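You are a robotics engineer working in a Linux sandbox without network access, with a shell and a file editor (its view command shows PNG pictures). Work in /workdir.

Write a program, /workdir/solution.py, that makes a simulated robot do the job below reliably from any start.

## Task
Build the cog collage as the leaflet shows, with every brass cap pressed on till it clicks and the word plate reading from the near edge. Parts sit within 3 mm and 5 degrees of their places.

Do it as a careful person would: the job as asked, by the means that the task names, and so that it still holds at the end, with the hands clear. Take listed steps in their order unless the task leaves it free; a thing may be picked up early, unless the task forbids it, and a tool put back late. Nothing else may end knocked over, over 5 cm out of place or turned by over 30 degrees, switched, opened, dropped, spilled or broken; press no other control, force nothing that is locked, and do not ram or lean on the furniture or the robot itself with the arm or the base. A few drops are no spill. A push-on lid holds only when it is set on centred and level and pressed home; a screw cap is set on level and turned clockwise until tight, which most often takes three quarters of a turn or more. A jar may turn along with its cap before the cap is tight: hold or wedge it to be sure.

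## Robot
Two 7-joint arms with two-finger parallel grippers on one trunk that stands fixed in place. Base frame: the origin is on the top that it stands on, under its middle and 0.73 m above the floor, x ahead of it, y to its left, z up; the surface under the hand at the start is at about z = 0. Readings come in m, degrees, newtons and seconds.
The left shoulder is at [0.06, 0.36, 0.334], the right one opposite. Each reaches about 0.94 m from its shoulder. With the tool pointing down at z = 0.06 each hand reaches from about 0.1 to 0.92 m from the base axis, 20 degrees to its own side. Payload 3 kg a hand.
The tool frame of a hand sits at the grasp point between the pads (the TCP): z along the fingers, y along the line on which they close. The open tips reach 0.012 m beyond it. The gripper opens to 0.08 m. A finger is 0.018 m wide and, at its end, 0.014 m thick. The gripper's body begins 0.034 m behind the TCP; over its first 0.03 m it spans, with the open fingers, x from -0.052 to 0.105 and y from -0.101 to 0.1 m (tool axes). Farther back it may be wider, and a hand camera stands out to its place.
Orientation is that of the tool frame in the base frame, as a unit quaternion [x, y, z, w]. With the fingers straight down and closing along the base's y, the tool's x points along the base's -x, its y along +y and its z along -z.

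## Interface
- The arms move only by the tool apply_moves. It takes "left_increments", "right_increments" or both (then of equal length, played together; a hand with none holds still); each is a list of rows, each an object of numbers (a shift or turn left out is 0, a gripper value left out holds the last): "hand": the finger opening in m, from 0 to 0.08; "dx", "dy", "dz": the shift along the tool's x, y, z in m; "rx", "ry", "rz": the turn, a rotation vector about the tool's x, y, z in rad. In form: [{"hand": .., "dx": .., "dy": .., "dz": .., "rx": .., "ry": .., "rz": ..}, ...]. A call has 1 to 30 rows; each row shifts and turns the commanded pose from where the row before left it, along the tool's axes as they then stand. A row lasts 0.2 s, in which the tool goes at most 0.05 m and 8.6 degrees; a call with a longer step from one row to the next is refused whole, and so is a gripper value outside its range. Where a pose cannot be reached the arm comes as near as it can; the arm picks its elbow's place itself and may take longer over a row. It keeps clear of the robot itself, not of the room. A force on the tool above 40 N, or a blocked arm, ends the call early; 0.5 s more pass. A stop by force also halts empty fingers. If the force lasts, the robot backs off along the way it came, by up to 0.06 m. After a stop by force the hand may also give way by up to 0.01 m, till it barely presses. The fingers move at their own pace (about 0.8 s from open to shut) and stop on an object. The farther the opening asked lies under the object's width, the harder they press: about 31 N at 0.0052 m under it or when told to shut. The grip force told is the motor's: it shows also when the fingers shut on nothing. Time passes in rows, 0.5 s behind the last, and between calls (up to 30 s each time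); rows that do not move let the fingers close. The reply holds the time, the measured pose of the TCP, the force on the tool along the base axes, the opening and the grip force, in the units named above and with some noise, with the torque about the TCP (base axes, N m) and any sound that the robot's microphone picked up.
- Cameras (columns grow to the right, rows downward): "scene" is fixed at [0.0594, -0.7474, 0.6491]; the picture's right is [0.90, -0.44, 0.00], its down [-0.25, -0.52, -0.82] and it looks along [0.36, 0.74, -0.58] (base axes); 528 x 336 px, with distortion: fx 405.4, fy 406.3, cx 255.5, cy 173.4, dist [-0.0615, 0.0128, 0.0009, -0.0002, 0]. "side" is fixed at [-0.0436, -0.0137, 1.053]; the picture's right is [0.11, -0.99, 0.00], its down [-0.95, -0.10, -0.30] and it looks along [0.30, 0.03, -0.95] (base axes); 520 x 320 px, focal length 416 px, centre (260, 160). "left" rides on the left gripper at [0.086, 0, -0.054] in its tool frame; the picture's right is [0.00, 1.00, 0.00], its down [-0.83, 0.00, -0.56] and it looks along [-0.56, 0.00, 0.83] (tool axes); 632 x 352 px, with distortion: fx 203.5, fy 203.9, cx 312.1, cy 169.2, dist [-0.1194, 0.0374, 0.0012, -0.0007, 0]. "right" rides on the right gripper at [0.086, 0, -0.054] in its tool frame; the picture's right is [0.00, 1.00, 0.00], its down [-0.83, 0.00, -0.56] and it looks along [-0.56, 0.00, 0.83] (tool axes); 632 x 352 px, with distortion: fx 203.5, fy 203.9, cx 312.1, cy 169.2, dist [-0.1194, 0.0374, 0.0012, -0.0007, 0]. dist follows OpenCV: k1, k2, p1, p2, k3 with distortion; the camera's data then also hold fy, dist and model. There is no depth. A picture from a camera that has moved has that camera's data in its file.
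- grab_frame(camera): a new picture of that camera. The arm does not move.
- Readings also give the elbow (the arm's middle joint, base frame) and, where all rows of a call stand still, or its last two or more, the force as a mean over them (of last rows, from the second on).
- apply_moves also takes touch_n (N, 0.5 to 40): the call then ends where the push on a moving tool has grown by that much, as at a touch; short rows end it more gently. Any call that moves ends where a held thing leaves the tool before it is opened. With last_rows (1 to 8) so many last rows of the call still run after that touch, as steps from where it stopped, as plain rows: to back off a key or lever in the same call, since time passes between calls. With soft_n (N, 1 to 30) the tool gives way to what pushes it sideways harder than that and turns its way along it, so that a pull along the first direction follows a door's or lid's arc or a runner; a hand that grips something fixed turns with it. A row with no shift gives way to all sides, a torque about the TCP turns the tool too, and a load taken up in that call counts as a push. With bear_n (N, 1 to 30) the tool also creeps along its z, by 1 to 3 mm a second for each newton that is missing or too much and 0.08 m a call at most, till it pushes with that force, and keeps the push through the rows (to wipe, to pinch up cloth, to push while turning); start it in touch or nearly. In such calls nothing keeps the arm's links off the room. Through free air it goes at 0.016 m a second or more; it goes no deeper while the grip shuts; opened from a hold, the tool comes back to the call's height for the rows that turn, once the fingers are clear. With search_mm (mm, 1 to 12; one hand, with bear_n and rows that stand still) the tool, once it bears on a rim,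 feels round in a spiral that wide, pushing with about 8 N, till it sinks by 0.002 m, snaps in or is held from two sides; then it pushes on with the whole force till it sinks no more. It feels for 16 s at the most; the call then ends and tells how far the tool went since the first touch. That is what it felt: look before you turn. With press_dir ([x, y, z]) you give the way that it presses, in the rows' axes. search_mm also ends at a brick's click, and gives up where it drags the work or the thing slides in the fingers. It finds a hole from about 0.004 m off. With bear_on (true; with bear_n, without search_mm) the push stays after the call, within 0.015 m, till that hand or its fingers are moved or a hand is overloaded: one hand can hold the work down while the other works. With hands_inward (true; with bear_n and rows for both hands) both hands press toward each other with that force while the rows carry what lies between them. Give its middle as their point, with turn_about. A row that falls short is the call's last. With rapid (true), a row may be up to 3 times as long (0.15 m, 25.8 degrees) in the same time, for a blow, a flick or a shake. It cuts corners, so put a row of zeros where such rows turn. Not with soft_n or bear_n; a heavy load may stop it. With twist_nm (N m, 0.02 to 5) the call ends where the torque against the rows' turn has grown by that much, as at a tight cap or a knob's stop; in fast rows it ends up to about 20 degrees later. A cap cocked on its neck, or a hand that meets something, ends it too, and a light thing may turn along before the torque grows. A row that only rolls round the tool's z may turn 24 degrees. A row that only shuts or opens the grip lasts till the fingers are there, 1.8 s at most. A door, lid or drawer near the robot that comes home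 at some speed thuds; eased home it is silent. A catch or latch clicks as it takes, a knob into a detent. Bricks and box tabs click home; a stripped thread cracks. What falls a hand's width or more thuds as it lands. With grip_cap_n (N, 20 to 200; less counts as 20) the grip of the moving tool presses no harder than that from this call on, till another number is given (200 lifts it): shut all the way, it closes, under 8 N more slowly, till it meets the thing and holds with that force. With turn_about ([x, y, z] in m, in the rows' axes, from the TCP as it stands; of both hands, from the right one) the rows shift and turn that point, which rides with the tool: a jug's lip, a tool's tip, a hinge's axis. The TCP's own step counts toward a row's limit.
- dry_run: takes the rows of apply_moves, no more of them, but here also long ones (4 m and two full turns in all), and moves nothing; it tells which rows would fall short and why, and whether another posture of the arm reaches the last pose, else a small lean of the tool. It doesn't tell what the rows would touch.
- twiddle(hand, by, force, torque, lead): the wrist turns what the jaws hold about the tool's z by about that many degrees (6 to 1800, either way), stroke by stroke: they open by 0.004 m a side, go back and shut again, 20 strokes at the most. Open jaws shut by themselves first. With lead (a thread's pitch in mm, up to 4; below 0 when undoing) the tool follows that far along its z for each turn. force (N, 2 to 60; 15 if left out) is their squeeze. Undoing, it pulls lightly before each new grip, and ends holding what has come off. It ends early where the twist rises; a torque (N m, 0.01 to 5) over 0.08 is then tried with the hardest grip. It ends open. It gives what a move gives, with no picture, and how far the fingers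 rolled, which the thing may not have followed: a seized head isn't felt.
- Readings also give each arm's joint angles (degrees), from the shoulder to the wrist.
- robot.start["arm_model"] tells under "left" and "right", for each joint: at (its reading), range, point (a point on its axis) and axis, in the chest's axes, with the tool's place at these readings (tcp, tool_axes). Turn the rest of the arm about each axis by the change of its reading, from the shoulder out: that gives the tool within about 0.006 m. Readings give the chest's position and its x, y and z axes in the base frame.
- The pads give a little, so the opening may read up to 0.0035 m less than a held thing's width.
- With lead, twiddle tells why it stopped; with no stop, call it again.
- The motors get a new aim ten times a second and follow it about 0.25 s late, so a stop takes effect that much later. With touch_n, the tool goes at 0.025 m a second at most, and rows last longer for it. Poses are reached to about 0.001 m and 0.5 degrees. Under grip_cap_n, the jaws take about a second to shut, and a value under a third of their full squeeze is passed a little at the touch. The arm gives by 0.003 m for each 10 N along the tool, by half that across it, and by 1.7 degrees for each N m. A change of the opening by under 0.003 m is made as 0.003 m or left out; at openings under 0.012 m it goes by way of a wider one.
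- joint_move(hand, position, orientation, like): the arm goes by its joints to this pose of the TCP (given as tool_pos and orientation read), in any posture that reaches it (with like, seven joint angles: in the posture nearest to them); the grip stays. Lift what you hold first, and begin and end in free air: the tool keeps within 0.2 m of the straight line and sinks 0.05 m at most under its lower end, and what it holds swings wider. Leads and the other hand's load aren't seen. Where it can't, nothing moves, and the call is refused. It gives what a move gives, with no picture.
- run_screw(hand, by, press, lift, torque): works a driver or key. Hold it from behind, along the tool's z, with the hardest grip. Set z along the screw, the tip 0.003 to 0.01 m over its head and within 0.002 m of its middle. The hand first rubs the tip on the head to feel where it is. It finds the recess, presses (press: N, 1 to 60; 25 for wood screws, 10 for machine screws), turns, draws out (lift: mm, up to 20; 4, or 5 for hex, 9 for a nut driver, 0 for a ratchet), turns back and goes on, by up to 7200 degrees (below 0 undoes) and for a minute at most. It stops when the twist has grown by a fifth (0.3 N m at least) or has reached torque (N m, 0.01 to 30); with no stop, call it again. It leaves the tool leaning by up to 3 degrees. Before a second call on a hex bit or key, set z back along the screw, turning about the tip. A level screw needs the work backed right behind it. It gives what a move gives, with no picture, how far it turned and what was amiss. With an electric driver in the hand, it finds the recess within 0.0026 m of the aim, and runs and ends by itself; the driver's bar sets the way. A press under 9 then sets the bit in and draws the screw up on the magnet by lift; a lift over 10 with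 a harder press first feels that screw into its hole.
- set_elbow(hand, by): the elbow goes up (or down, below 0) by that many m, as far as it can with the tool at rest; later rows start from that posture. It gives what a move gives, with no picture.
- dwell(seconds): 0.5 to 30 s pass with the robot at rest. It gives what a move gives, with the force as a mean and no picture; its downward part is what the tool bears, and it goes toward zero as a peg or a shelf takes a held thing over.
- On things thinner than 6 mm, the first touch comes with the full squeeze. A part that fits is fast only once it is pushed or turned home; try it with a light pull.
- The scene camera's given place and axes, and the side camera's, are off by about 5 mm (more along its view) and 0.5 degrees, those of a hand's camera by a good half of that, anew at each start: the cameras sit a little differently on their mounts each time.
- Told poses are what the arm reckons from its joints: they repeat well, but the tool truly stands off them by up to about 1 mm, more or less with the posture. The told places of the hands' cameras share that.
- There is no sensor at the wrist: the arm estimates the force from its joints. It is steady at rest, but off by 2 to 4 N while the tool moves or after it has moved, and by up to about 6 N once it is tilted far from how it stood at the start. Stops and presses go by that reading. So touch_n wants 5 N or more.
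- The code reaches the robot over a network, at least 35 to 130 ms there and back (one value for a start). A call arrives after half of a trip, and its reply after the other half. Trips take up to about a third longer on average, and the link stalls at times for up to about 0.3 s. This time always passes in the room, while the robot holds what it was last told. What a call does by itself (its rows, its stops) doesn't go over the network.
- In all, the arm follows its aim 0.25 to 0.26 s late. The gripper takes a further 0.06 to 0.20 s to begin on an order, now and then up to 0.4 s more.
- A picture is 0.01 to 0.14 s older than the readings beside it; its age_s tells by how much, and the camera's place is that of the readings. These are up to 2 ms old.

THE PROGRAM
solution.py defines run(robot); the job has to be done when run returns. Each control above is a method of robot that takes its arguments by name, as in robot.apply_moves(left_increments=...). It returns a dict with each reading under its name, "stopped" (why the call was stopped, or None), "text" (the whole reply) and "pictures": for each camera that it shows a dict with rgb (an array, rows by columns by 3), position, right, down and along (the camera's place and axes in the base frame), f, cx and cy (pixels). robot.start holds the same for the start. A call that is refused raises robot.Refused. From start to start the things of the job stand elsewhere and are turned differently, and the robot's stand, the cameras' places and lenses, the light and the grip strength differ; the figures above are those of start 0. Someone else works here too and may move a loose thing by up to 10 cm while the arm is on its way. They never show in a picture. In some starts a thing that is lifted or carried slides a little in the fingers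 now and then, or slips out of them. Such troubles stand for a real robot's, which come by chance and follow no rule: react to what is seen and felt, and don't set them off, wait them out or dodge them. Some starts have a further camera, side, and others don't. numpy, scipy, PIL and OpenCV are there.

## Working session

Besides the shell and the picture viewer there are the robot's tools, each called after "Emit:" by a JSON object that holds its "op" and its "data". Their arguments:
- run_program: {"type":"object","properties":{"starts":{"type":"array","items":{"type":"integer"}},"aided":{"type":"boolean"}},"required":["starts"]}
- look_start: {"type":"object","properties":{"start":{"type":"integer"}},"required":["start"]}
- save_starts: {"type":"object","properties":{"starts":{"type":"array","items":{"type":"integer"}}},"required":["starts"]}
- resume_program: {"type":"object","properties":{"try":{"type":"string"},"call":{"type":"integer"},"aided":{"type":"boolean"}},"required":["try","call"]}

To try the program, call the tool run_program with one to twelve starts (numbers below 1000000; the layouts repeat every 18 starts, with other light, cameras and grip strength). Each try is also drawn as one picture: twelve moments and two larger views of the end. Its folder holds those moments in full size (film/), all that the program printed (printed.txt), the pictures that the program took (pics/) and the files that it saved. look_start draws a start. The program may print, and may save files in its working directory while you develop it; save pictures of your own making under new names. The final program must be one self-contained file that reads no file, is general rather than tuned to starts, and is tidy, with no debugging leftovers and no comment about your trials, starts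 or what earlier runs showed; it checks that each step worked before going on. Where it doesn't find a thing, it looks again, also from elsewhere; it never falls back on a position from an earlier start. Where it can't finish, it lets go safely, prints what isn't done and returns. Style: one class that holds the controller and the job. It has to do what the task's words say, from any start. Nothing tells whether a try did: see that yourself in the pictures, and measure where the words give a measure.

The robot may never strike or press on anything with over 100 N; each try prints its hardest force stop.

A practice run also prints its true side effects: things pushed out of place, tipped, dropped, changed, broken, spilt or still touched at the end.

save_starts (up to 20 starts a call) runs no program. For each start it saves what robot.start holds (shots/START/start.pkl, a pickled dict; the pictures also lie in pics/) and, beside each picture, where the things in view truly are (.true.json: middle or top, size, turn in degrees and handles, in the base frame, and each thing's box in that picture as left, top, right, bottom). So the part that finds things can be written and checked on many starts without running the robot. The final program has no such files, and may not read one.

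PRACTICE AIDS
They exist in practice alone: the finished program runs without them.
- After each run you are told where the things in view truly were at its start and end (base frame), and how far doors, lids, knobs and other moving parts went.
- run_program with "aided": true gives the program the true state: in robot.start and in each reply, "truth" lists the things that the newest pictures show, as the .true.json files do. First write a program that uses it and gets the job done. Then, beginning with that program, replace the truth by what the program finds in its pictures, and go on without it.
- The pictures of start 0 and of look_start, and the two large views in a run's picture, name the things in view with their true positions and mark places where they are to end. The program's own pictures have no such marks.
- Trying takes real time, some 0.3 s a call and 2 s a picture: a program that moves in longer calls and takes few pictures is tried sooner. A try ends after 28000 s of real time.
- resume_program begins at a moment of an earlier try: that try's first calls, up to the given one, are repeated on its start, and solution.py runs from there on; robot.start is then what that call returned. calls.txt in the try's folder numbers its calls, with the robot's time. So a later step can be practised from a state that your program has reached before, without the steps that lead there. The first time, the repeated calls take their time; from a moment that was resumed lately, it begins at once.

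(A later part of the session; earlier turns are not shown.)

```bash
cd /workdir; cat rep2.py; cat dump.py; wc -l runs/018_start19/log.txt; sed -n 255,430p runs/018_start19/log.txt | cut -c1-200
```

```text
import sys,re
L=open(f'/workdir/runs/{sys.argv[1]}/log.txt').read().split('\n')
line='';out=[]
for i,l in enumerate(L,1):
    s=l.strip()
    m=re.search(r'err\[(.*?)\] tilt(\d+) dyaw(-?\d+)',s)
    e=m and 'e'+','.join('%.0f'%float(x) for x in m.group(1).split())+' t%s'%m.group(2)
    if s.startswith('> handle'): 
        nm=s[9:].split('P(')[0].replace(' cog','').replace(' spacer','').replace('word ','')
        out.append(line); line='%d %s:'%(i,nm); fallen=False
    elif s.startswith('DROP'): line+=' DROP'
    elif s.startswith('< spot_fallen'): fallen=True; line+=' spot'+(re.search(r' s([\d.]+)',s[14:].split(')')[-1]).group(1)+'(%s)'%(e or '?') if 'None' not in s[:20] else 'None')
    elif s.startswith('< identify') and (fallen or len(sys.argv)>4): line+=' id%s/T%s(%s)'%(re.search(r'\) s(-?[\d.]+)',s).group(1),(re.search(r'tilt(\d+)\)',s) or [0,'inv'])[1],e); fallen=False
    elif re.match(r'< (take|fit_on|inspect) (False|None)',s): line+=' '+s.split()[1]+'-'+s.split()[2][0]
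    elif re.match(r'< fit_on True',s): line+=' FIT'
    elif re.match(r'< plan_(shifting|pushing)',s): line+=' '+s[7:11]+('-N' if 'None' in s else '')
    elif s.startswith('> look_again'): line+=' LOOK'
    elif 'left the tool' in s: line+=' SLIP'
    elif 'its limit' in s: line+=' FORCE'
    elif s.startswith('STEP'): line+=' STEPFAILED'
out.append(line)
a,b=(int(sys.argv[2]),int(sys.argv[3])) if len(sys.argv)>3 else (0,999)
print('\n'.join(out[a:b])); print(len(out))
import glob,pickle,time,sys,os
exec(''.join(open(f).read() for f in sorted(glob.glob('/workdir/src/[a-y]_*.py'))))
np.set_printoptions(suppress=True,linewidth=220,precision=2); warnings.simplefilter('ignore')
KINDS={k.name:k for k in (BLUE,BLACK,BROWN,GOLD,TEAL,RED,SHORT,TALL,CAP,PLATE)}
class Fake:
    def __init__(s,read): s.start=read
    def grab_frame(s,camera): return {'pictures':{camera:s.pic}}
class Run:
    def __init__(s,name):
        d=pickle.load(open(f'/workdir/runs/{name}/dump.pkl','rb')); s.shots=d['shots']; s.events=d['events']
        j=s.j=CogCollage(Fake(s.shots[0]['read']))
        j.board,j.mount,j.bare,j.mat,j.grey,j.frame=d['setup']; j.map_terrain()
        s.log=open(f'/workdir/runs/{name}/log.txt').read().split('\n')
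    def rgb(s,n): return cv2.imdecode(s.shots[n]['pic']['rgb'],1)
    def view(s,n):
        sh=s.shots[n]; j=s.j; j.state=sh['read']; j.hand=sh['cam']; j.robot.pic=dict(sh['pic'],rgb=s.rgb(n))
        for seat,d in zip([x for st in j.steps for x in st],sh['done']): seat.done=d
        v=j.photo(); v.n=n; return v
    def truth(s,n,key,near=None):
        T=[t for t in s.shots[n]['truth'] or [] if 'centre' in t and key in t['name']]
        if near is not None: T.sort(key=lambda t:np.linalg.norm(t['centre']-near))
        return T[0] if T else None
    def before(s,pattern):
        out=[]
        for a,b in zip(s.log,s.log[1:]):
            if pattern in b and 'photo v' in a: out.append(int(a.split('photo v')[1].split()[0]))
        return out
def crop(r,v,middle,rad,size=200,kind=None):
    t=np.linspace(-rad,rad,size); sight=middle-v.camera[:3,3]; across=unit(np.cross(v.camera[:3,1],sight))
    fr=pose(v.camera[:3,3],np.stack([across,np.cross(unit(sight),across),unit(sight)],1))
    P=carry(fr,grid(t,t,np.linalg.norm(sight))).transpose(1,0,2)
    im=cv2.remap(r.rgb(v.n),*[np.float32(a) for a in project(v,P)],cv2.INTER_LINEAR)
    if kind is None: return im
    look=r.j.appearance(v,P); like=likeness(kind,look)
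    if not kind.tint: like=np.maximum(like*(kind is PLATE),np.clip(-look.light/0.6,-0.5,2)*look.new)
    L=np.uint8(np.nan_to_num(np.clip(like*120+10,0,255)))[...,None].repeat(3,2); L[np.isnan(like)]=(0,0,120)
    return np.vstack([im,L])
def save(ims,cols,name='/workdir/v/a.png'):
    ims=list(ims)+[0*ims[0]]*(-len(ims)%cols)
    cv2.imwrite(name,np.vstack([np.hstack(ims[i:i+cols]) for i in range(0,len(ims),cols)])[...,::-1])
def tpose(t): return pose(t['centre'],turn('ZY',t['yaw'],t['tilt']))
def fallen(r,k):
    e=r.events[k]; V=[]
    for n,b in zip(e[2],e[3]):
        vb=r.view(b); v=r.view(n); v.colour-=lighting(v.colour-vb.colour); v.before=vb; V.append(v)
    return KINDS[e[1]],V
def newthing(r,k):
    e=r.events[k]; key={'cap':'cap','word plate':'plate'}.get(e[1],e[1].replace(' spacer',' cog spacer'))
    old=[t for n in e[3] for t in r.shots[n]['truth'] or [] if 'centre' in t]
    if 'spacer' in key: key='spacer'
    T=[t for n in e[2] for t in r.shots[n]['truth'] or [] if 'centre' in t and key in t['name'] and abs(t['centre'][0]-r.j.frame[0,3])<.125 and abs(t['centre'][1]-r.j.frame[1,3])<.165
       and not any(o['name']==t['name'] and np.allclose(o['centre'],t['centre'],atol=.003) for o in old)]
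    return T[0] if T else None
def dcrop(r,v,middle,rad,size=160):
    t=np.linspace(-rad,rad,size); sight=middle-v.camera[:3,3]; across=unit(np.cross(v.camera[:3,1],sight))
    fr=pose(v.camera[:3,3],np.stack([across,np.cross(unit(sight),across),unit(sight)],1))
    P=carry(fr,grid(t,t,np.linalg.norm(sight))).transpose(1,0,2)
    im=cv2.remap(r.rgb(v.n),*[np.float32(a) for a in project(v,P)],cv2.INTER_LINEAR)
    d=sample(v,P)-sample(v.before,on_level(v.camera[:3,3],P,r.j.frame[2,3]))
    return np.vstack([im,np.uint8(np.clip(128+250*np.nan_to_num(d),0,255))])
1898 runs/018_start19/log.txt
  > fit_on seat:brown T(331.8 162.1 42.1|105 0 0)
    #167 r 11  T(332.3 162.5 96.1|105 0 -0) o19.0 F [0.1, -0.3, 0.3] q3,4 [39.1, 116.8] t 260.7  
    #168 r 2  T(332.3 161.5 68.2|105 -0 0) o19.0 F [0.2, 0.1, 0.7] q3,4 [36.4, 116.3] t 261.8  
    #169 r 1  T(331.9 161.5 69.0|105 0 0) o19.0 F [0.1, -0.2, 0.7] q3,4 [36.5, 116.3] t 262.6  
    #170 r 10 {'touch_n': 6} T(331.4 162.3 41.9|105 0 0) o19.0 F [0.2, 0.0, 2.5] q3,4 [33.9, 115.1] t 265.1  
  < fit_on True  7.5s
  #171 r 1  T(331.1 162.2 40.7|105 0 0) o25.1 F [0.0, -0.2, 0.9] q3,4 [33.8, 115.1] t 266.5  
  #172 r 1  T(331.2 162.0 61.7|105 0 0) o25.1 F [0.7, -0.6, 0.0] q3,4 [35.7, 116.0] t 267.2  
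  > confirm seat:brown
    > find_on_board brown cog
      #173 r 17  T(388.0 19.8 110.9|-1 30 0) o25.1 F [1.2, 0.1, 1.0] q3,4 [29.8, 120.4] t 271.3  
      #174 r 1  T(387.7 19.7 110.8|-0 30 0) o79.8 F [1.1, 0.3, 0.7] q3,4 [29.8, 120.4] t 272.7  
      photo v43 
      #176 r 7  T(336.6 90.4 136.9|0 2 -0) o79.8 F [0.0, -0.7, 0.0] q3,4 [26.5, 131.0] t 274.9  
      photo v44 
      #178 r 7  T(387.4 160.0 115.9|0 30 -0) o79.8 F [1.4, -0.1, 1.7] q3,4 [30.2, 95.9] t 276.9  
      #179 r 1  T(387.8 160.0 110.4|0 30 -0) o79.8 F [1.5, 0.0, 1.8] q3,4 [30.0, 96.1] t 277.7  
      photo v45 
      > spot_fallen brown cog [v43, v44, v45]
        > identify brown cogP(330.5 163.2 25.0|yaw0 tilt0) s0.95 [v43, v44, v45]
        < identify brown cogP(331.1 162.8 30.0|yaw30 tilt0) s0.8 l0.8 e[0.82 0.82 0.76] TRUE brown err[0.1 0.8 0. ] tilt0 dyaw-0 0.8s
      < spot_fallen brown cogP(331.1 162.8 30.0|yaw30 tilt0) s0.8 l0.8 e[0.82 0.82 0.76] TRUE brown err[0.1 0.8 0. ] tilt0 dyaw-0 1.3s
    < find_on_board brown cogP(331.1 162.8 30.0|yaw30 tilt0) s0.8 l0.8 e[0.82 0.82 0.76]  9.3s
  < confirm None  9.3s
< handle True  43.5s
> handle short spacerP(435.9 -3.6 16.0|yaw0 tilt0) s0.94
  #181 r 6  T(387.4 19.7 111.1|0 30 -0) o79.8 F [1.5, 0.9, 0.7] q3,4 [30.3, 120.7] t 280.9  
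  photo v46 
  #183 r 7  T(337.3 90.4 136.9|-0 2 0) o79.8 F [0.7, -0.6, 1.2] q3,4 [26.7, 130.8] t 283.1  
  photo v47 
  #185 r 7  T(387.7 160.9 116.2|-0 30 0) o79.8 F [-0.1, 1.2, 1.5] q3,4 [31.7, 95.8] t 285.2  
  #186 r 1  T(387.8 160.2 110.7|-0 30 0) o79.8 F [0.6, 1.0, 2.3] q3,4 [31.5, 96.2] t 286.0  
  photo v48 
  > inspect short spacerP(435.9 -3.6 16.0|yaw0 tilt0) s0.94
    #189 r 8  T(439.1 -4.2 82.5|-0 -4 -0) o79.8 F [0.2, -0.6, 0.4] q3,4 [15.1, 134.5] t 288.5  
    #190 r 1  T(438.9 -3.6 77.9|-0 -4 -0) o79.8 F [-0.4, -0.1, 1.1] q3,4 [14.7, 134.2] t 289.2  
    photo v49 
    #193 r 19  T(433.5 -1.1 78.1|120 -4 0) o79.8 F [-0.5, 0.7, 1.0] q3,4 [44.4, 132.0] t 293.9  
    photo v50 
    > identify short spacerP(435.9 -3.6 16.0|yaw0 tilt0) s0.94 [v49, v50]
    < identify short spacerP(435.7 -4.9 17.1|yaw-1 tilt2) s0.92 l0.46 e[0.96 0.98] TRUE short err[-0.3  0.1  1.1] tilt0 dyaw0 1.6s
  < inspect True  7.8s
  > plan_fitting short spacerP(435.7 -4.9 17.1|yaw-1 tilt2) s0.94 seat:gold 
  < plan_fitting [T(435.7 -4.9 29.0|134 0 0) T(358.4 5.9 40.0|135 -2 -1)]  1.5s
  > take short spacerP(435.7 -4.9 17.1|yaw-1 tilt2) s0.94 T(435.7 -4.9 29.0|134 0 0)
    #196 r 4  T(436.0 -4.7 76.4|134 -0 0) o79.8 F [0.5, 0.1, 1.2] q3,4 [44.3, 131.0] t 297.8  
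    #197 r 1  T(436.1 -4.8 74.2|134 0 -0) o79.8 F [0.7, -0.2, 1.5] q3,4 [43.8, 130.7] t 298.5  
    photo v51 
    sees short spacer 1.02 TRUE short err[-0.3  0.1  1.1] tilt0 dyaw0
    #199 r 1  T(435.9 -4.8 74.0|134 0 -0) o23.9 F [0.7, -0.2, 1.5] q3,4 [43.8, 130.7] t 300.1  
    #200 r 1 {'touch_n': 8} T(435.4 -5.2 50.3|134 0 -0) o23.9 F [1.0, -0.3, 1.4] q3,4 [40.2, 129.7] t 301.5  
    #201 r 1  T(435.3 -5.1 51.4|134 -0 0) o23.9 F [0.9, -0.2, 1.0] q3,4 [40.4, 129.9] t 302.3  
    #202 r 8 {'touch_n': 6} T(435.6 -5.1 28.6|134 -0 0) o23.9 F [1.3, 0.0, 2.2] q3,4 [37.0, 128.5] t 304.5  
    #203 r 1  T(435.6 -5.1 28.6|134 -0 0) o14.4 F [1.3, 0.0, 2.1] q3,4 [37.0, 128.5] t 305.4  
    #204 r 2  T(435.4 -5.1 51.1|134 0 -0) o14.4 F [0.8, -0.2, 0.2] q3,4 [40.1, 129.7] t 306.5  
  < take True  7.7s
  > fit_on seat:gold T(358.4 5.9 40.0|135 -2 -1)
    #205 r 4  T(358.1 5.9 83.6|135 -2 -1) o14.4 F [0.8, 0.2, 1.2] q3,4 [50.4, 139.8] t 307.9  
    #206 r 1  T(359.2 6.4 77.0|135 -2 -1) o14.4 F [0.1, -0.4, 1.0] q3,4 [48.8, 139.3] t 308.7  
    #207 r 1  T(359.0 6.2 77.0|135 -2 -1) o14.4 F [0.1, -0.3, 1.0] q3,4 [48.8, 139.3] t 309.4  
    #208 r 13 {'touch_n': 6} T(358.2 6.3 40.4|135 -2 -0) o14.4 F [0.6, -1.1, 1.7] q3,4 [40.7, 137.5] t 312.8 touch 
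  < fit_on True  7.3s
  #209 r 1  T(358.2 6.3 40.3|135 -2 -0) o20.5 F [0.6, -1.2, 1.4] q3,4 [40.7, 137.5] t 314.0  
  #210 r 1  T(357.9 5.8 62.4|135 -2 -0) o20.5 F [-0.2, -1.0, 1.0] q3,4 [45.1, 139.0] t 314.9  
  > confirm seat:gold
    > find_on_board short spacer
      #211 r 21  T(388.3 19.8 110.9|-0 30 0) o20.5 F [0.1, 0.9, 0.1] q3,4 [34.2, 120.4] t 319.8  
      #212 r 1  T(388.2 19.7 110.7|-0 30 0) o80.2 F [0.2, 1.2, 0.3] q3,4 [34.2, 120.4] t 321.2  
      photo v52 
      #214 r 7  T(336.6 89.7 137.0|0 2 -0) o80.2 F [0.1, -0.5, 0.7] q3,4 [30.5, 131.2] t 323.3  
      photo v53 
      #216 r 7  T(387.6 160.6 116.4|0 30 -0) o80.2 F [0.2, 0.4, 0.5] q3,4 [33.6, 96.0] t 325.5  
      #217 r 1  T(387.4 159.5 110.7|-0 30 -0) o80.2 F [0.3, 1.1, 0.8] q3,4 [33.3, 96.5] t 326.2  
      photo v54 
      > spot_fallen short spacer [v52, v53, v54]
        > identify short spacerP(356.9 13.3 25.0|yaw0 tilt0) s0.59 [v52, v53, v54]
        < identify short spacerP(357.2 15.0 32.2|yaw-57 tilt79) s0.24 l0.1 e[0.41 0.2  0.26] TRUE short err[-0.8  8.   4.2] tilt0 dyaw-0 1.8s
        > identify short spacerP(332.8 27.2 65.0|yaw0 tilt0) s0.3 [v52, v53, v54]
        < identify short spacerP(356.5 15.8 33.4|yaw-132 tilt77) s0.28 l0.11 e[0.48 0.22 0.28] TRUE short err[-1.5  8.8  5.4] tilt0 dyaw-0 1.1s
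        > identify short spacerP(350.8 27.2 49.0|yaw0 tilt0) s0.24 [v52, v53, v54]
        < identify short spacerP(357.3 15.1 32.3|yaw-60 tilt78) s0.28 l0.11 e[0.51 0.2  0.26] TRUE short err[-0.7  8.1  4.3] tilt0 dyaw-0 0.9s
      < spot_fallen short spacerP(357.3 15.1 32.3|yaw-60 tilt78) s0.28 l0.11 e[0.51 0.2  0.26] TRUE short err[-0.7  8.1  4.3] tilt0 dyaw-0 4.4s
    < find_on_board short spacerP(357.3 15.1 32.3|yaw-60 tilt78) s0.28 l0.11 e[0.51 0.2  0.26]  13.4s
  < confirm None  13.4s
< handle True  46.6s
> handle short spacerP(357.3 15.1 32.3|yaw-60 tilt78) s2.0
  > inspect short spacerP(357.3 15.1 32.3|yaw-60 tilt78) s2.0
    > find_on_board short spacer
      #219 r 6  T(387.4 19.8 110.6|-0 30 -0) o80.2 F [0.2, 0.7, 1.4] q3,4 [35.7, 121.0] t 332.3  
      photo v55 
      #221 r 7  T(337.6 89.7 136.9|0 2 0) o80.2 F [1.1, -1.0, 1.0] q3,4 [31.6, 130.6] t 334.4  
      photo v56 
      #223 r 7  T(387.5 160.8 116.0|0 30 0) o80.2 F [0.9, -0.3, 0.0] q3,4 [34.5, 96.0] t 336.6  
      #224 r 1  T(387.4 160.4 110.5|-0 30 -0) o80.2 F [0.9, -0.3, 0.2] q3,4 [34.3, 96.3] t 337.4  
      photo v57 
      > spot_fallen short spacer [v55, v56, v57]
        > identify short spacerP(358.9 11.3 21.0|yaw0 tilt0) s0.55 [v55, v56, v57]
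        < identify short spacerP(359.6 15.7 29.0|yaw111 tilt79) s0.19 l0.15 e[0.19 0.29 0.25] TRUE short err[1.6 8.7 1. ] tilt0 dyaw-0 1.7s
        > identify short spacerP(334.8 25.2 61.0|yaw0 tilt0) s0.25 [v55, v56, v57]
        < identify short spacerP(357.9 15.1 31.7|yaw-57 tilt78) s0.27 l0.08 e[0.41 0.24 0.3 ] TRUE short err[-0.1  8.1  3.7] tilt0 dyaw-0 0.9s
      < spot_fallen None  3.1s
    < find_on_board None  11.0s
  < inspect False  11.0s
< handle False  11.0s
> look_again 0.4200
  #226 r 26  T(440.6 -499.3 301.5|90 34 -0) o80.2 F [1.5, -1.0, 0.7] q3,4 [12.6, 152.5] t 346.5  
  photo v58 
  #228 r 10  T(420.8 -319.7 299.8|90 34 1) o80.2 F [0.3, -1.3, -0.1] q3,4 [28.4, 150.2] t 349.2  
  photo v59 
  #230 r 8  T(420.5 -139.8 300.2|90 34 0) o80.2 F [0.6, 0.9, 0.4] q3,4 [43.5, 130.3] t 351.5  
  photo v60 
  #232 r 25  T(400.2 -620.5 319.8|-35 0 -0) o80.2 F [1.1, -0.2, 1.8] q3,4 [4.4, 141.3] t 357.3  
  #233 l 20  T(440.1 500.0 300.8|-91 34 0) o80.2 F [-0.4, -0.4, 0.1] q3,4 [-15.5, 151.1] t 362.0  
  photo v61 
  #235 l 10  T(419.0 319.5 299.3|-90 34 0) o80.2 F [1.0, 0.0, 0.3] q3,4 [1.0, 149.1] t 364.7  
  photo v62 
  #237 l 8  T(421.1 139.5 300.7|-90 34 0) o80.2 F [0.1, 0.8, -0.9] q3,4 [13.3, 129.9] t 367.0  
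  photo v63 
  > spot_parts [v58, v59, v60, v61, v62, v63]
      red cogP(362.4 -245.7 18.0|yaw0 tilt0) s0.9 TRUE red err[0.4 0.3 0. ] tilt0 dyaw0
      teal cogP(224.1 -112.0 18.0|yaw0 tilt0) s0.84 TRUE teal err[ 1.1 -0.   0. ] tilt0 dyaw-33
      gold cogP(435.3 308.4 18.0|yaw0 tilt0) s0.92 TRUE gold err[-0.7  1.4  0. ] tilt0 dyaw9
      word plateP(477.5 186.5 15.5|yaw110 tilt0) s0.59 TRUE black err[ 0.5 -0.5 -0.5] tilt0 dyaw5
      capP(249.0 422.0 18.0|yaw0 tilt0) s0.99 TRUE brass err[-2.  0.  0.] tilt0 dyaw0
      capP(454.5 -289.5 18.0|yaw0 tilt0) s0.98 TRUE brass err[-0.5  0.5  0. ] tilt0 dyaw0
      capP(169.0 455.9 7.0|yaw0 tilt0) s0.98 TRUE brass err[-2.  -0.1  0. ] tilt0 dyaw0
      capP(422.5 -297.6 18.0|yaw0 tilt0) s0.97 TRUE brass err[-0.5 -0.6  0. ] tilt0 dyaw0
      capP(384.3 -189.7 18.0|yaw0 tilt0) s0.97 TRUE brass err[0.3 0.3 0. ] tilt0 dyaw0
      capP(308.9 486.2 18.0|yaw0 tilt0) s0.93 TRUE brass err[-2.1  0.2  0. ] tilt0 dyaw0
      short spacerP(491.8 58.5 16.0|yaw0 tilt0) s0.97 TRUE short err[-0.2 -0.5  0. ] tilt0 dyaw0
      short spacerP(478.2 -151.5 16.0|yaw0 tilt0) s0.96 TRUE tall err[ 1.2  0.5 -5. ] tilt0 dyaw0
      tall spacerP(311.8 60.2 28.0|yaw0 tilt0) s0.39 TRUE short err[-46.2  53.2   0. ] tilt0 dyaw0
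< look_again None  22.5s
#239 l 25  T(399.1 620.8 318.8|35 -0 0) o80.2 F [0.0, -0.4, -0.8] q3,4 [-24.6, 141.8] t 375.6  
> handle short spacerP(491.8 58.5 16.0|yaw0 tilt0) s0.97
  > inspect short spacerP(491.8 58.5 16.0|yaw0 tilt0) s0.97
    #241 r 26  T(495.3 59.4 88.5|15 -4 0) o80.2 F [0.3, -0.5, 1.2] q3,4 [29.9, 116.1] t 381.6  
    #242 r 1  T(495.2 59.5 77.9|15 -4 0) o80.2 F [0.8, -1.1, 0.7] q3,4 [28.9, 115.8] t 382.4  
    photo v64 
    #245 r 23  T(475.1 62.7 76.0|165 10 0) o80.2 F [-0.2, -1.4, 1.5] q3,4 [48.8, 116.0] t 387.9  
    photo v65 
    > identify short spacerP(491.8 58.5 16.0|yaw0 tilt0) s0.97 [v64, v65]
    < identify short spacerP(491.7 59.1 16.0|yaw0 tilt0) s0.82 l0.35 e[0.69 0.96] TRUE short err[-0.3  0.1  0. ] tilt0 dyaw0 3.3s
  < inspect True  12.0s
  > plan_fitting short spacerP(491.7 59.1 16.0|yaw0 tilt0) s0.97 seat:gold 
  < plan_fitting [T(491.7 59.1 28.2|15 0 0) T(358.0 6.1 40.3|15 0 -0)]  1.8s
  > take short spacerP(491.7 59.1 16.0|yaw0 tilt0) s0.97 T(491.7 59.1 28.2|15 0 0)
    #248 r 23  T(491.4 58.6 73.6|15 -0 -0) o80.2 F [0.0, 0.1, 0.5] q3,4 [31.7, 114.2] t 396.5  
    photo v66 
    sees short spacer 0.64 TRUE short err[-0.3  0.1  0. ] tilt0 dyaw0
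    #250 r 1  T(491.7 58.7 73.8|15 -0 -0) o23.6 F [0.1, 0.3, 0.6] q3,4 [31.7, 114.1] t 398.0  
    #251 r 1 {'touch_n': 8} T(492.0 58.7 50.1|15 -0 -0) o23.6 F [0.7, -1.4, 0.8] q3,4 [29.6, 113.2] t 399.5  
    #252 r 8 {'touch_n': 6} T(491.8 58.8 28.3|15 -0 -0) o23.6 F [-0.5, -1.2, 0.8] q3,4 [27.8, 112.2] t 401.6  
    #253 r 1  T(491.8 58.5 29.1|15 -0 -0) o14.8 F [-0.5, -1.3, 0.7] q3,4 [27.8, 112.3] t 402.8  
    #254 r 2  T(491.7 59.7 51.0|15 0 0) o14.8 F [-0.4, -0.2, 0.2] q3,4 [29.2, 113.0] t 403.7  
  < take True  8.1s
  > fit_on seat:gold T(358.0 6.1 40.3|15 0 -0)
    #255 r 7  T(358.2 5.5 84.9|15 0 0) o14.8 F [-0.7, -0.2, 1.2] q3,4 [37.1, 141.2] t 405.8  
    #256 r 1  T(358.5 6.1 78.3|16 -0 -0) o14.8 F [-0.7, -0.8, 1.1] q3,4 [36.1, 140.9] t 406.6  
    #257 r 13 {'touch_n': 6} T(358.1 6.4 51.0|15 -0 -0) o14.8 F [-0.7, -0.6, 2.4] q3,4 [30.8, 139.6] t 409.4 touch 
    #258 r 5 {'bear_n': 8, 'search_mm': 4} T(357.7 4.6 50.8|15 -0 -1) o14.8 F [0.0, 0.2, 1.7] q3,4 [30.3, 140.2] t 415.3 sank ['the right tool went since the first touch: [-0.0007, -0.0018, 0.0]']
    #259 r 2  T(357.7 5.5 78.3|15 0 -0) o14.8 F [-0.1, -0.2, 0.5] q3,4 [35.5, 141.0] t 416.3  
    #260 r 13 {'touch_n': 6} T(357.7 6.1 50.9|15 0 -0) o14.8 F [-0.2, -0.5, 1.9] q3,4 [30.3, 139.6] t 419.1 touch 
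    #261 r 5 {'bear_n': 8, 'search_mm': 7} T(357.5 4.8 50.6|15 -1 -1) o14.8 F [0.8, 1.8, 2.0] q3,4 [29.5, 140.3] t 424.4 sank ['the right tool went since the first touch: [-0.0003, -0.0014, -0.0001]']
  < fit_on False  50.2s
  > put_down
    #262 r 6  T(327.1 -105.6 63.3|15 -1 -1) o14.8 F [0.3, 0.1, 0.4] q3,4 [32.2, 159.6] t 426.5  
    #263 r 1  T(327.8 -105.1 44.6|15 -1 -1) o14.8 F [-0.1, -0.8, 1.2] q3,4 [23.7, 157.6] t 427.3  
    #264 r 6 {'touch_n': 6} T(327.9 -105.2 28.4|15 -1 -1) o14.8 F [-0.2, -0.2, 2.1] q3,4 [17.2, 155.9] t 429.4 touch 
    #265 r 1  T(327.9 -105.3 28.4|15 -1 -1) o20.9 F [-0.1, -0.1, 1.9] q3,4 [17.1, 155.9] t 430.5  
    #266 r 1  T(328.2 -105.0 50.8|15 -1 -1) o20.9 F [-0.5, -0.5, 1.4] q3,4 [26.4, 158.2] t 431.3  
  < put_down None  8.1s
< handle True  80.9s
> handle short spacerP(328.1 -105.0 15.3|yaw0 tilt1) s1.0
  > inspect short spacerP(328.1 -105.0 15.3|yaw0 tilt1) s1.0
    #268 r 3  T(331.2 -104.4 78.0|15 -4 0) o20.9 F [-0.6, -0.1, 1.9] q3,4 [32.3, 160.6] t 432.6  
```

```bash
cd /workdir; cat src/a_head.py src/b_geom.py src/c_kit.py src/d_init.py
```

```text
"""Builds the cog collage: finds each part with the hand cameras and fits it on its post."""
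import re
import warnings
from contextlib import suppress
from itertools import islice, product
from types import SimpleNamespace as Record

import cv2
import numpy as np
from scipy.optimize import least_squares
from scipy.spatial.transform import Rotation

MM = 0.001
UP = np.array([0.0, 0.0, 1.0])
SIDE = {"left": 1, "right": -1}
OTHER = {"left": "right", "right": "left"}


def unit(vector):
    return vector / np.linalg.norm(vector, axis=-1, keepdims=True)


def ramp(value, low, high):
    return np.clip((value - low) / (high - low), 0.0, 1.0)


def wrap(degrees, period=360.0):
    return (degrees + period / 2) % period - period / 2


def turn(axes, *degrees):
    """Rotation matrices from Euler angles, which may be arrays."""
    angles = np.stack(np.broadcast_arrays(*degrees), -1)
    flat = Rotation.from_euler(axes, angles.reshape(-1, len(degrees)), degrees=True).as_matrix()
    return flat.reshape(angles.shape[:-1] + (3, 3))


def pose(position, axes):
    """4 x 4 poses from positions and rotation matrices, broadcast against each other."""
    position, axes = np.asarray(position, float), np.asarray(axes, float)
    out = np.zeros(np.broadcast_shapes(position.shape[:-1], axes.shape[:-2]) + (4, 4))
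    out[..., :3, :3], out[..., :3, 3], out[..., 3, 3] = axes, position, 1.0
    return out


def shifted(poses, offset):
    return pose(poses[..., :3, 3] + offset, poses[..., :3, :3])


def between(start, goal, shift=np.inf, degrees=np.inf, count=1):
    """Evenly spaced poses after start up to goal: count of them, or more to keep the steps this small."""
    way = goal[:3, 3] - start[:3, 3]
    angle = Rotation.from_matrix(goal[:3, :3] @ start[:3, :3].T).as_rotvec(degrees=True)
    count = int(np.ceil(max(count, np.linalg.norm(way) / shift, np.linalg.norm(angle) / degrees)))
    share = np.arange(1, count + 1)[:, None] / count
    return pose(start[:3, 3] + share * way, Rotation.from_rotvec(share * angle, degrees=True).as_matrix() @ start[:3, :3])


def carry(poses, points):
    """The points, given in the frame of each pose, in the frame that holds the poses."""
    return points @ np.swapaxes(poses[..., :3, :3], -1, -2) + poses[..., None, :3, 3]


def grid(xs, ys, z=0.0):
    return np.stack(np.broadcast_arrays(xs[:, None], ys[None, :], z), -1)


def blur(image, sigma):
    """Gaussian blur that skips missing pixels."""
    known = np.isfinite(image).astype(np.float32)
    total = cv2.GaussianBlur(np.nan_to_num(image).astype(np.float32), (0, 0), sigma)
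    return total / np.maximum(cv2.GaussianBlur(known, (0, 0), sigma), 1e-3)


def median(stack):
    """The median along the first axis, skipping missing values."""
    ordered, count = np.sort(stack, 0), np.isfinite(stack).sum(0, keepdims=True)
    return sum(np.take_along_axis(ordered, index // 2, 0)[0] for index in (count - 1, count)) / 2


def correlation(samples, pattern):
    """How well each row of samples matches a pattern; it fades when over half of them are missing."""
    pattern = pattern + 0 * samples
    samples, pattern = [rows - np.nanmean(rows, -1, keepdims=True) for rows in (samples, pattern)]
    match = np.nanmean(samples * pattern, -1) / np.nanstd(samples, -1) / np.nanstd(pattern, -1)
    return np.nan_to_num(match) * ramp(np.isfinite(samples).mean(-1), 0, 0.5)


def read(image, columns, rows):
    """Interpolated values of an image; NaN outside it."""
    return cv2.remap(image, columns.astype(np.float32), rows.astype(np.float32),
                     cv2.INTER_LINEAR, borderValue=(np.nan,) * 4)


def project(view, points):
    local = np.float32(points - view.camera[:3, 3]).reshape(-1, 3) @ np.float32(view.camera[:3, :3])
    x, y, depth = local.T.reshape((3,) + points.shape[:-1])
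    depth = np.maximum(depth, 0.3 * np.hypot(x, y))
    x, y = x / depth, y / depth
    fx, fy, cx, cy, k1, k2, p1, p2, k3 = view.lens
    r2 = x * x + y * y
    radial = 1 + r2 * (k1 + r2 * (k2 + r2 * k3))
    return (fx * (x * radial + 2 * p1 * x * y + p2 * (r2 + 2 * x * x)) + cx,
            fy * (y * radial + 2 * p2 * x * y + p1 * (r2 + 2 * y * y)) + cy)


def sample(view, points):
    """Log colours of a view where the points appear in it; NaN where they are hidden."""
    return read(view.colour, *project(view, points))


def on_level(eye, points, level):
    """Where the lines of sight through the points meet a level plane."""
    sight = points - eye
    return eye + sight * (level - eye[2]) / np.minimum(sight[..., 2:], -1e-6)


def climb(score, start, spread, rounds, samples=120):
    """Maximises score(candidates, progress) by sampling round the best candidates so far."""
    random = np.random.default_rng(0)
    mean, shape = np.array(start, float), np.diag(np.square(spread))
    for step in range(rounds):
        trial = random.multivariate_normal(mean, shape, samples)
        best = trial[np.argsort(-score(trial, step / (rounds - 1)))[:samples // 8]]
        shape = 0.3 * shape + 0.7 * (best - mean).T @ (best - mean) / len(best)
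        mean = best.mean(0)
    return mean


def tilting(start, end):
    """The smallest rotation that takes one direction to another."""
    axis = np.cross(start, end)
    angle = np.arctan2(np.linalg.norm(axis), start @ end)
    return Rotation.from_rotvec(unit(axis + 1e-12) * angle).as_matrix()


def steepness(views, points):
    """Weights that favour near views which look straight down on the points."""
    sights = [np.float32(points - view.camera[:3, 3]) for view in views]
    return np.array([(sight[..., 2] / np.einsum("...i,...i", sight, sight)) ** 4 for sight in sights])


def blend(images, weights):
    return np.nansum(images * weights, 0) / (np.isfinite(images) * weights).sum(0)


def lighting(difference):
    """The smooth part of the difference between two pictures of the same surface."""
    coarse = difference[::4, ::4]
    level = np.nan_to_num(median(coarse.reshape(-1, 3)))
    rest = np.where(np.abs(coarse - level).max(-1, keepdims=True) < 0.25, coarse - level, np.nan)
    return level + cv2.resize(blur(rest, 4), difference.shape[1::-1])


def circle(radius, height, count):
    angle = np.linspace(0, 2 * np.pi, count, endpoint=False)
    return np.stack([radius * np.cos(angle), radius * np.sin(angle), height + 0 * angle], -1) * MM


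def lathe(profile, step):
    """Points on the surface that (radius, height) corners in mm sweep about z."""
    rings = np.vstack([np.linspace(a, b, int(np.hypot(*np.subtract(b, a)) / step) + 2)
                       for a, b in zip(profile, profile[1:])])
    return np.vstack([circle(radius, z, int(6.3 * radius / step) + 1) for radius, z in rings])


def box(xs, ys, zs, step):
    """Points on the faces of a box whose limits are given in mm."""
    ticks = [np.linspace(low, high, int((high - low) / step) + 2) for low, high in (xs, ys, zs)]
    points = np.stack(np.meshgrid(*ticks), -1).reshape(-1, 3)
    return points[((points == points.min(0)) | (points == points.max(0))).any(1)] * MM


# Each kind of part is described about its middle, with z along its hole.  tint is its hue as
# log(red / green) + j log(blue / green), None for black; width is what the fingers hold, and
# they may reach down to floor.
def cog(name, radius, teeth, spokes, tint):
    faces = (-3,) if tint else (-3, -7)
    return Record(
        name=name + " cog", family=name + " cog", shape="cog", tint=tint, teeth=teeth,
        spokes=spokes, radius=radius * MM, half=7 * MM, fringe=1.7 * MM, width=19.5 * MM,
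        floor=-2 * MM, holes=(),
        outline=np.vstack([circle(radius, z, 48) for z in faces]),
        solid=lathe([(0, 7), (10, 7), (10, -3), (radius + 2, -3), (radius + 2, -7)], 0.7))


def skin(radius, half):
    """Points on a spacer, their normals and whether they look into its hole."""
    ends = [(circle(r, end * half, count), end * UP, r < 3) for end in (1, -1) for r, count in ((1, 8), (5, 10), (6.8, 14))]
    sides = [(circle(radius, z, 20), circle(1000, 0, 20), False) for z in np.arange(1.25 - half, half, 2.5)]
    return [np.concatenate([np.broadcast_to(ring[field], (len(ring[0]), 3)) for ring in ends + sides]) for field in range(3)]


def peg(name, family, profile, tint, holes):
    radius, half = np.max(profile, 0)
    return Record(
        name=name, family=family, shape="peg", tint=tint, radius=radius * MM, half=half * MM,
        fringe=0.0, width=2 * max(radius, half) * MM, floor=-half * MM, holes=holes, skin=skin(radius, half),
        outline=np.vstack([circle(r, z, 24 if r else 1) for r, z in profile]),
        solid=lathe(profile, 0.7))


BLUE = cog("blue", 21, 12, 0, -0.27 + 0.28j)
BLACK = cog("black", 33, 20, 5, None)
BROWN = cog("brown", 41, 24, 6, 0.47 - 0.33j)
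GOLD = cog("gold", 23, 14, 0, 0.28 - 0.74j)
TEAL = cog("teal", 28, 16, 4, -0.38 - 0.09j)
RED = cog("red", 28, 16, 6, 0.82 - 0.10j)
SHORT = peg("short spacer", "spacer", [(0, 5), (8, 5), (8, -5), (0, -5)], 0.19 - 0.3j, (1, -1))
TALL = peg("tall spacer", "spacer", [(0, 10), (8, 10), (8, -10), (0, -10)], 0.19 - 0.3j, (1, -1))
CAP = peg("cap", "cap", [(0, 7), (3.4, 6.6), (6, 5.2), (7.2, 3.4), (7.2, -6.6), (0, -6.6)], 0.25 - 0.69j, (-1,))
PLATE = Record(
    name="word plate", family="word plate", shape="plate", tint=None, radius=46 * MM,
    half=4.5 * MM, fringe=0.0, width=22 * MM, floor=-4.5 * MM, holes=(),
    outline=box((-45, 45), (-11, 11), (-4.5, 4.5), 99), solid=box((-45, 45), (-11, 11), (-4.5, 4.5), 0.7))
WORD = np.array([[dot == "#" for dot in row] for row in (
    "..######..###...##..#####.....##....####.....##...##...####.",
    ".####..#..###...##.########..###...##..###..###...##.###.##.",
    "####......###...#...###.###..###..##....##..###....#.###....",
    "####......###...#...###.###..###..##....###.###....#.#####..",
    "###.......###...#...######...###.###....###.###....#..#####.",
    "###.......###...#...######...###..##....###.###....#...#####",
    "####......###...#...######...###..##....###.###....#.....###",
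    "####......####.##...##..###..###..###...##...###..#..##..###",
    ".#######...#####...####..###.###...######....######..######.")], float)
# The plate's face, one dot to a millimetre: the word inside a border.
FACE = blur(np.pad(np.pad(np.pad(WORD, ((4, 5), (13, 13))), 1, constant_values=1), 1), 0.7).T.ravel()
FACE_POINTS = grid(np.arange(-44.5, 45) * MM, np.arange(10.5, -11, -1) * MM, PLATE.half).reshape(-1, 3)

# The board as the leaflet draws it, in mm from the middle of its top: x away from the near edge,
# y to the left.  Posts and pins are (x, y, height).
BOARD_SIZE = np.array([170, 250, 12]) * MM
POSTS = {name: np.array(place) * MM for name, place in {
    "brown": (22, 72, 22), "teal": (44, 14, 32), "red": (-2, 18, 42), "black": (30, -38, 22),
    "gold": (48, -84, 32), "blue": (-16, -84, 22),
    "left pin": (-58, 59, 9), "right pin": (-58, -15, 9)}.items()}
LEAFLET_WIDTH, LEAFLET_DEPTH, LEAFLET_HEIGHT, LEAFLET_SLOPE = 0.42, 0.21, 0.27, np.tan(np.radians(60))

# The leaflet's steps; each seat is (kind, its posts, height of its underside in mm).
STEPS = (
    [(BLUE, ["blue"], 0), (BLACK, ["black"], 0), (BROWN, ["brown"], 0)],
    [(SHORT, ["teal"], 0), (SHORT, ["gold"], 0), (TALL, ["red"], 0)],
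    [(GOLD, ["gold"], 10), (TEAL, ["teal"], 10)],
    [(RED, ["red"], 20)],
    [(CAP, [post], POSTS[post][2] / MM - 7) for post in POSTS if "pin" not in post],
    [(PLATE, ["left pin", "right pin"], 0)])

# The robot.  Tool orientations are DOWN turned by yaw, then pitched and rolled.
DOWN = np.diag([-1.0, 1.0, -1.0])
SHOULDER = {hand: np.array([0.06, 0.36 * side, 0.334]) for hand, side in SIDE.items()}
CAMERA = pose([0.086, 0, -0.054], turn("y", -34.23) @ turn("z", 90))
FLANGE = 0.207
LIFT = 0.022
PILLAR = 0.097
PITCHES = (-32, -29, -25, -18, -10, 0, 10, 20, 30, 38, 45, 49, 52, 55)
HAND_BODY = np.vstack([
    box((-22, 22), (-101, 101), (-60, -34), 5), box((-32, 32), (-103, 101), (-160, -60), 12),
    box((-52, -25), (-16, 16), (-85, -45), 6), carry(CAMERA, box((-18, 18), (-11, 20), (-28, -1.5), 6)),
    box((-45, 45), (-45, 45), (-260, -105), 15)])
FINGER = box((-9, 9), (0, 14), (-34, 12), 2.5)
FINGER[:, :2] *= 1 + ramp(FINGER[:, 2:], 12 * MM, -22 * MM) * [0.22, 0.86]
MAP = grid(np.arange(-0.1, 0.8, MM), np.arange(-0.8, 0.8, MM))


def loose_part(kind, place, score=1.0, hand=None, fallen=False):
    """A part that lies about; hand is the one to take it, fallen says that it is sought on the board."""
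    return Record(kind=kind, pose=place, score=score, hand=hand, fallen=fallen)


def orient(yaw, pitch=0.0, roll=0.0):
    return DOWN @ turn("ZYX", -np.asarray(yaw, float), pitch, roll)


def aimed(target, axes, distance, right=0.0, up=0.0):
    """Tool poses from which the camera sees the target, so many degrees off its picture's middle."""
    sight = (CAMERA[:3, :3] @ turn("YX", right, up))[..., 2] * np.asarray(distance)[..., None]
    return pose(target - (axes @ (CAMERA[:3, 3] + sight)[..., None])[..., 0], axes)


def hand_points(opening):
    finger = FINGER + [0, opening / 2, 0]
    return np.vstack([finger, finger * [1, -1, 1], HAND_BODY])


def opening_for(part, pick):
    """How wide the fingers have to open at this tool pose to pass a part."""
    return part.kind.width + 8 * MM + 2 * abs((part.pose - pick)[:3, 3] @ pick[:3, 1])


def gripped(part, picks):
    """The part's pose in the tool's frame, once the fingers have closed at these tool poses."""
    held = np.linalg.inv(picks) @ part.pose
    held[..., 1, 3] = 0
    return held


def cells(points):
    """The indices of points in a height map."""
    index = np.clip((points[..., :2] - MAP[0, 0, :2]) / MM + 0.5, 0, np.array(MAP.shape[:2]) - 1).astype(int)
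    return index[..., 0], index[..., 1]


def overlap(heights, place, points):
    """How deep points at this pose reach into a height map; below 0 they are clear of it."""
    points = carry(place, points)
    return (heights[cells(points)] - points[:, 2]).max()


def alignment(kind, axes, axis):
    """The cosine between axes of a part; a spacer is the same either way up."""
    return np.abs(axes @ axis) if len(kind.holes) == 2 else axes @ axis


def likeness(kind, look):
    """How much each pixel looks like this kind of part, from 0 to 1."""
    if kind.tint:
        tint = look.tint / kind.tint
        like = ramp(tint.real - 2 * np.maximum(np.abs(tint.imag) - 0.12, 0), 0.25, 0.75)
        if kind.family == "spacer":
            like = like * ramp(tint.real, 1.9, 1.5)
    else:
        like = ramp(-look.light, 0.15, 0.6) * ramp(np.abs(look.tint), 0.4, 0.25)
        if kind is PLATE:
            like = np.maximum(like, ramp(-look.tint.imag, 0.08, 0.2) * ramp(np.abs(look.tint), 0.6, 0.45))
    return like * look.new


def stencil(kind, yaw, step):
    """A filter that answers 1 to a part's footprint standing alone."""
    ticks = np.arange(-int(kind.radius / step) - 5, int(kind.radius / step) + 6) * step
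    local = grid(ticks, ticks) @ turn("z", yaw)
    if kind is PLATE:
        depth = (PLATE.outline.max(0) - np.abs(local))[..., :2].min(-1)
    else:
        depth = kind.radius - np.linalg.norm(local, axis=-1)
    inside, outside = (depth > MM) & (depth < 9 * MM), (depth < -4 * MM) & (depth > -9 * MM)
    return np.float32(inside / inside.sum() - outside / outside.sum())


class CogCollage:
    """Drives both arms, keeps track of the parts and builds the collage."""

    def __init__(self, robot):
        self.robot = robot
        self.state = robot.start
        self.aim = {hand: self.tool(hand) for hand in SIDE}
        self.mount = {hand: np.eye(4) for hand in SIDE}
        self.grey = {}
        self.board = {}
        self.bare = {}
        self.before = {}
        self.frame = None
        self.mat = None
        self.leaflet_back = np.inf
        self.terrain = np.full(MAP.shape[:2], 0.28, np.float32)
        self.hand = None
        self.held = None
        self.loose = []
        self.doubts = []
        self.failed = []
        self.snapped = False
        self.steps = [[Record(kind=kind, posts=posts, level=level * MM, done=False)
                       for kind, posts, level in step] for step in STEPS]

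    def tool(self, hand):
        axes = Rotation.from_quat(self.state[hand + "_orientation"]).as_matrix()
        return pose(self.state[hand + "_tool_pos"], axes)

    def opening(self):
        return self.state[self.hand + "_opening"]

    def seats(self, done):
        return [seat for step in self.steps for seat in step if seat.done == done]

    def wanted(self, like):
        """The kind of each part of this family that is still to be fitted."""
        return [seat.kind for seat in self.seats(False) if seat.kind.family == like.family]

    def seat_pose(self, seat):
        """Where a part belongs; its x, the way to read the word, points to the right."""
        x, y, _ = np.mean([POSTS[post] for post in seat.posts], 0)
        return self.board[self.hand] @ pose([x, y, seat.level + seat.kind.half], turn("z", -90))
```

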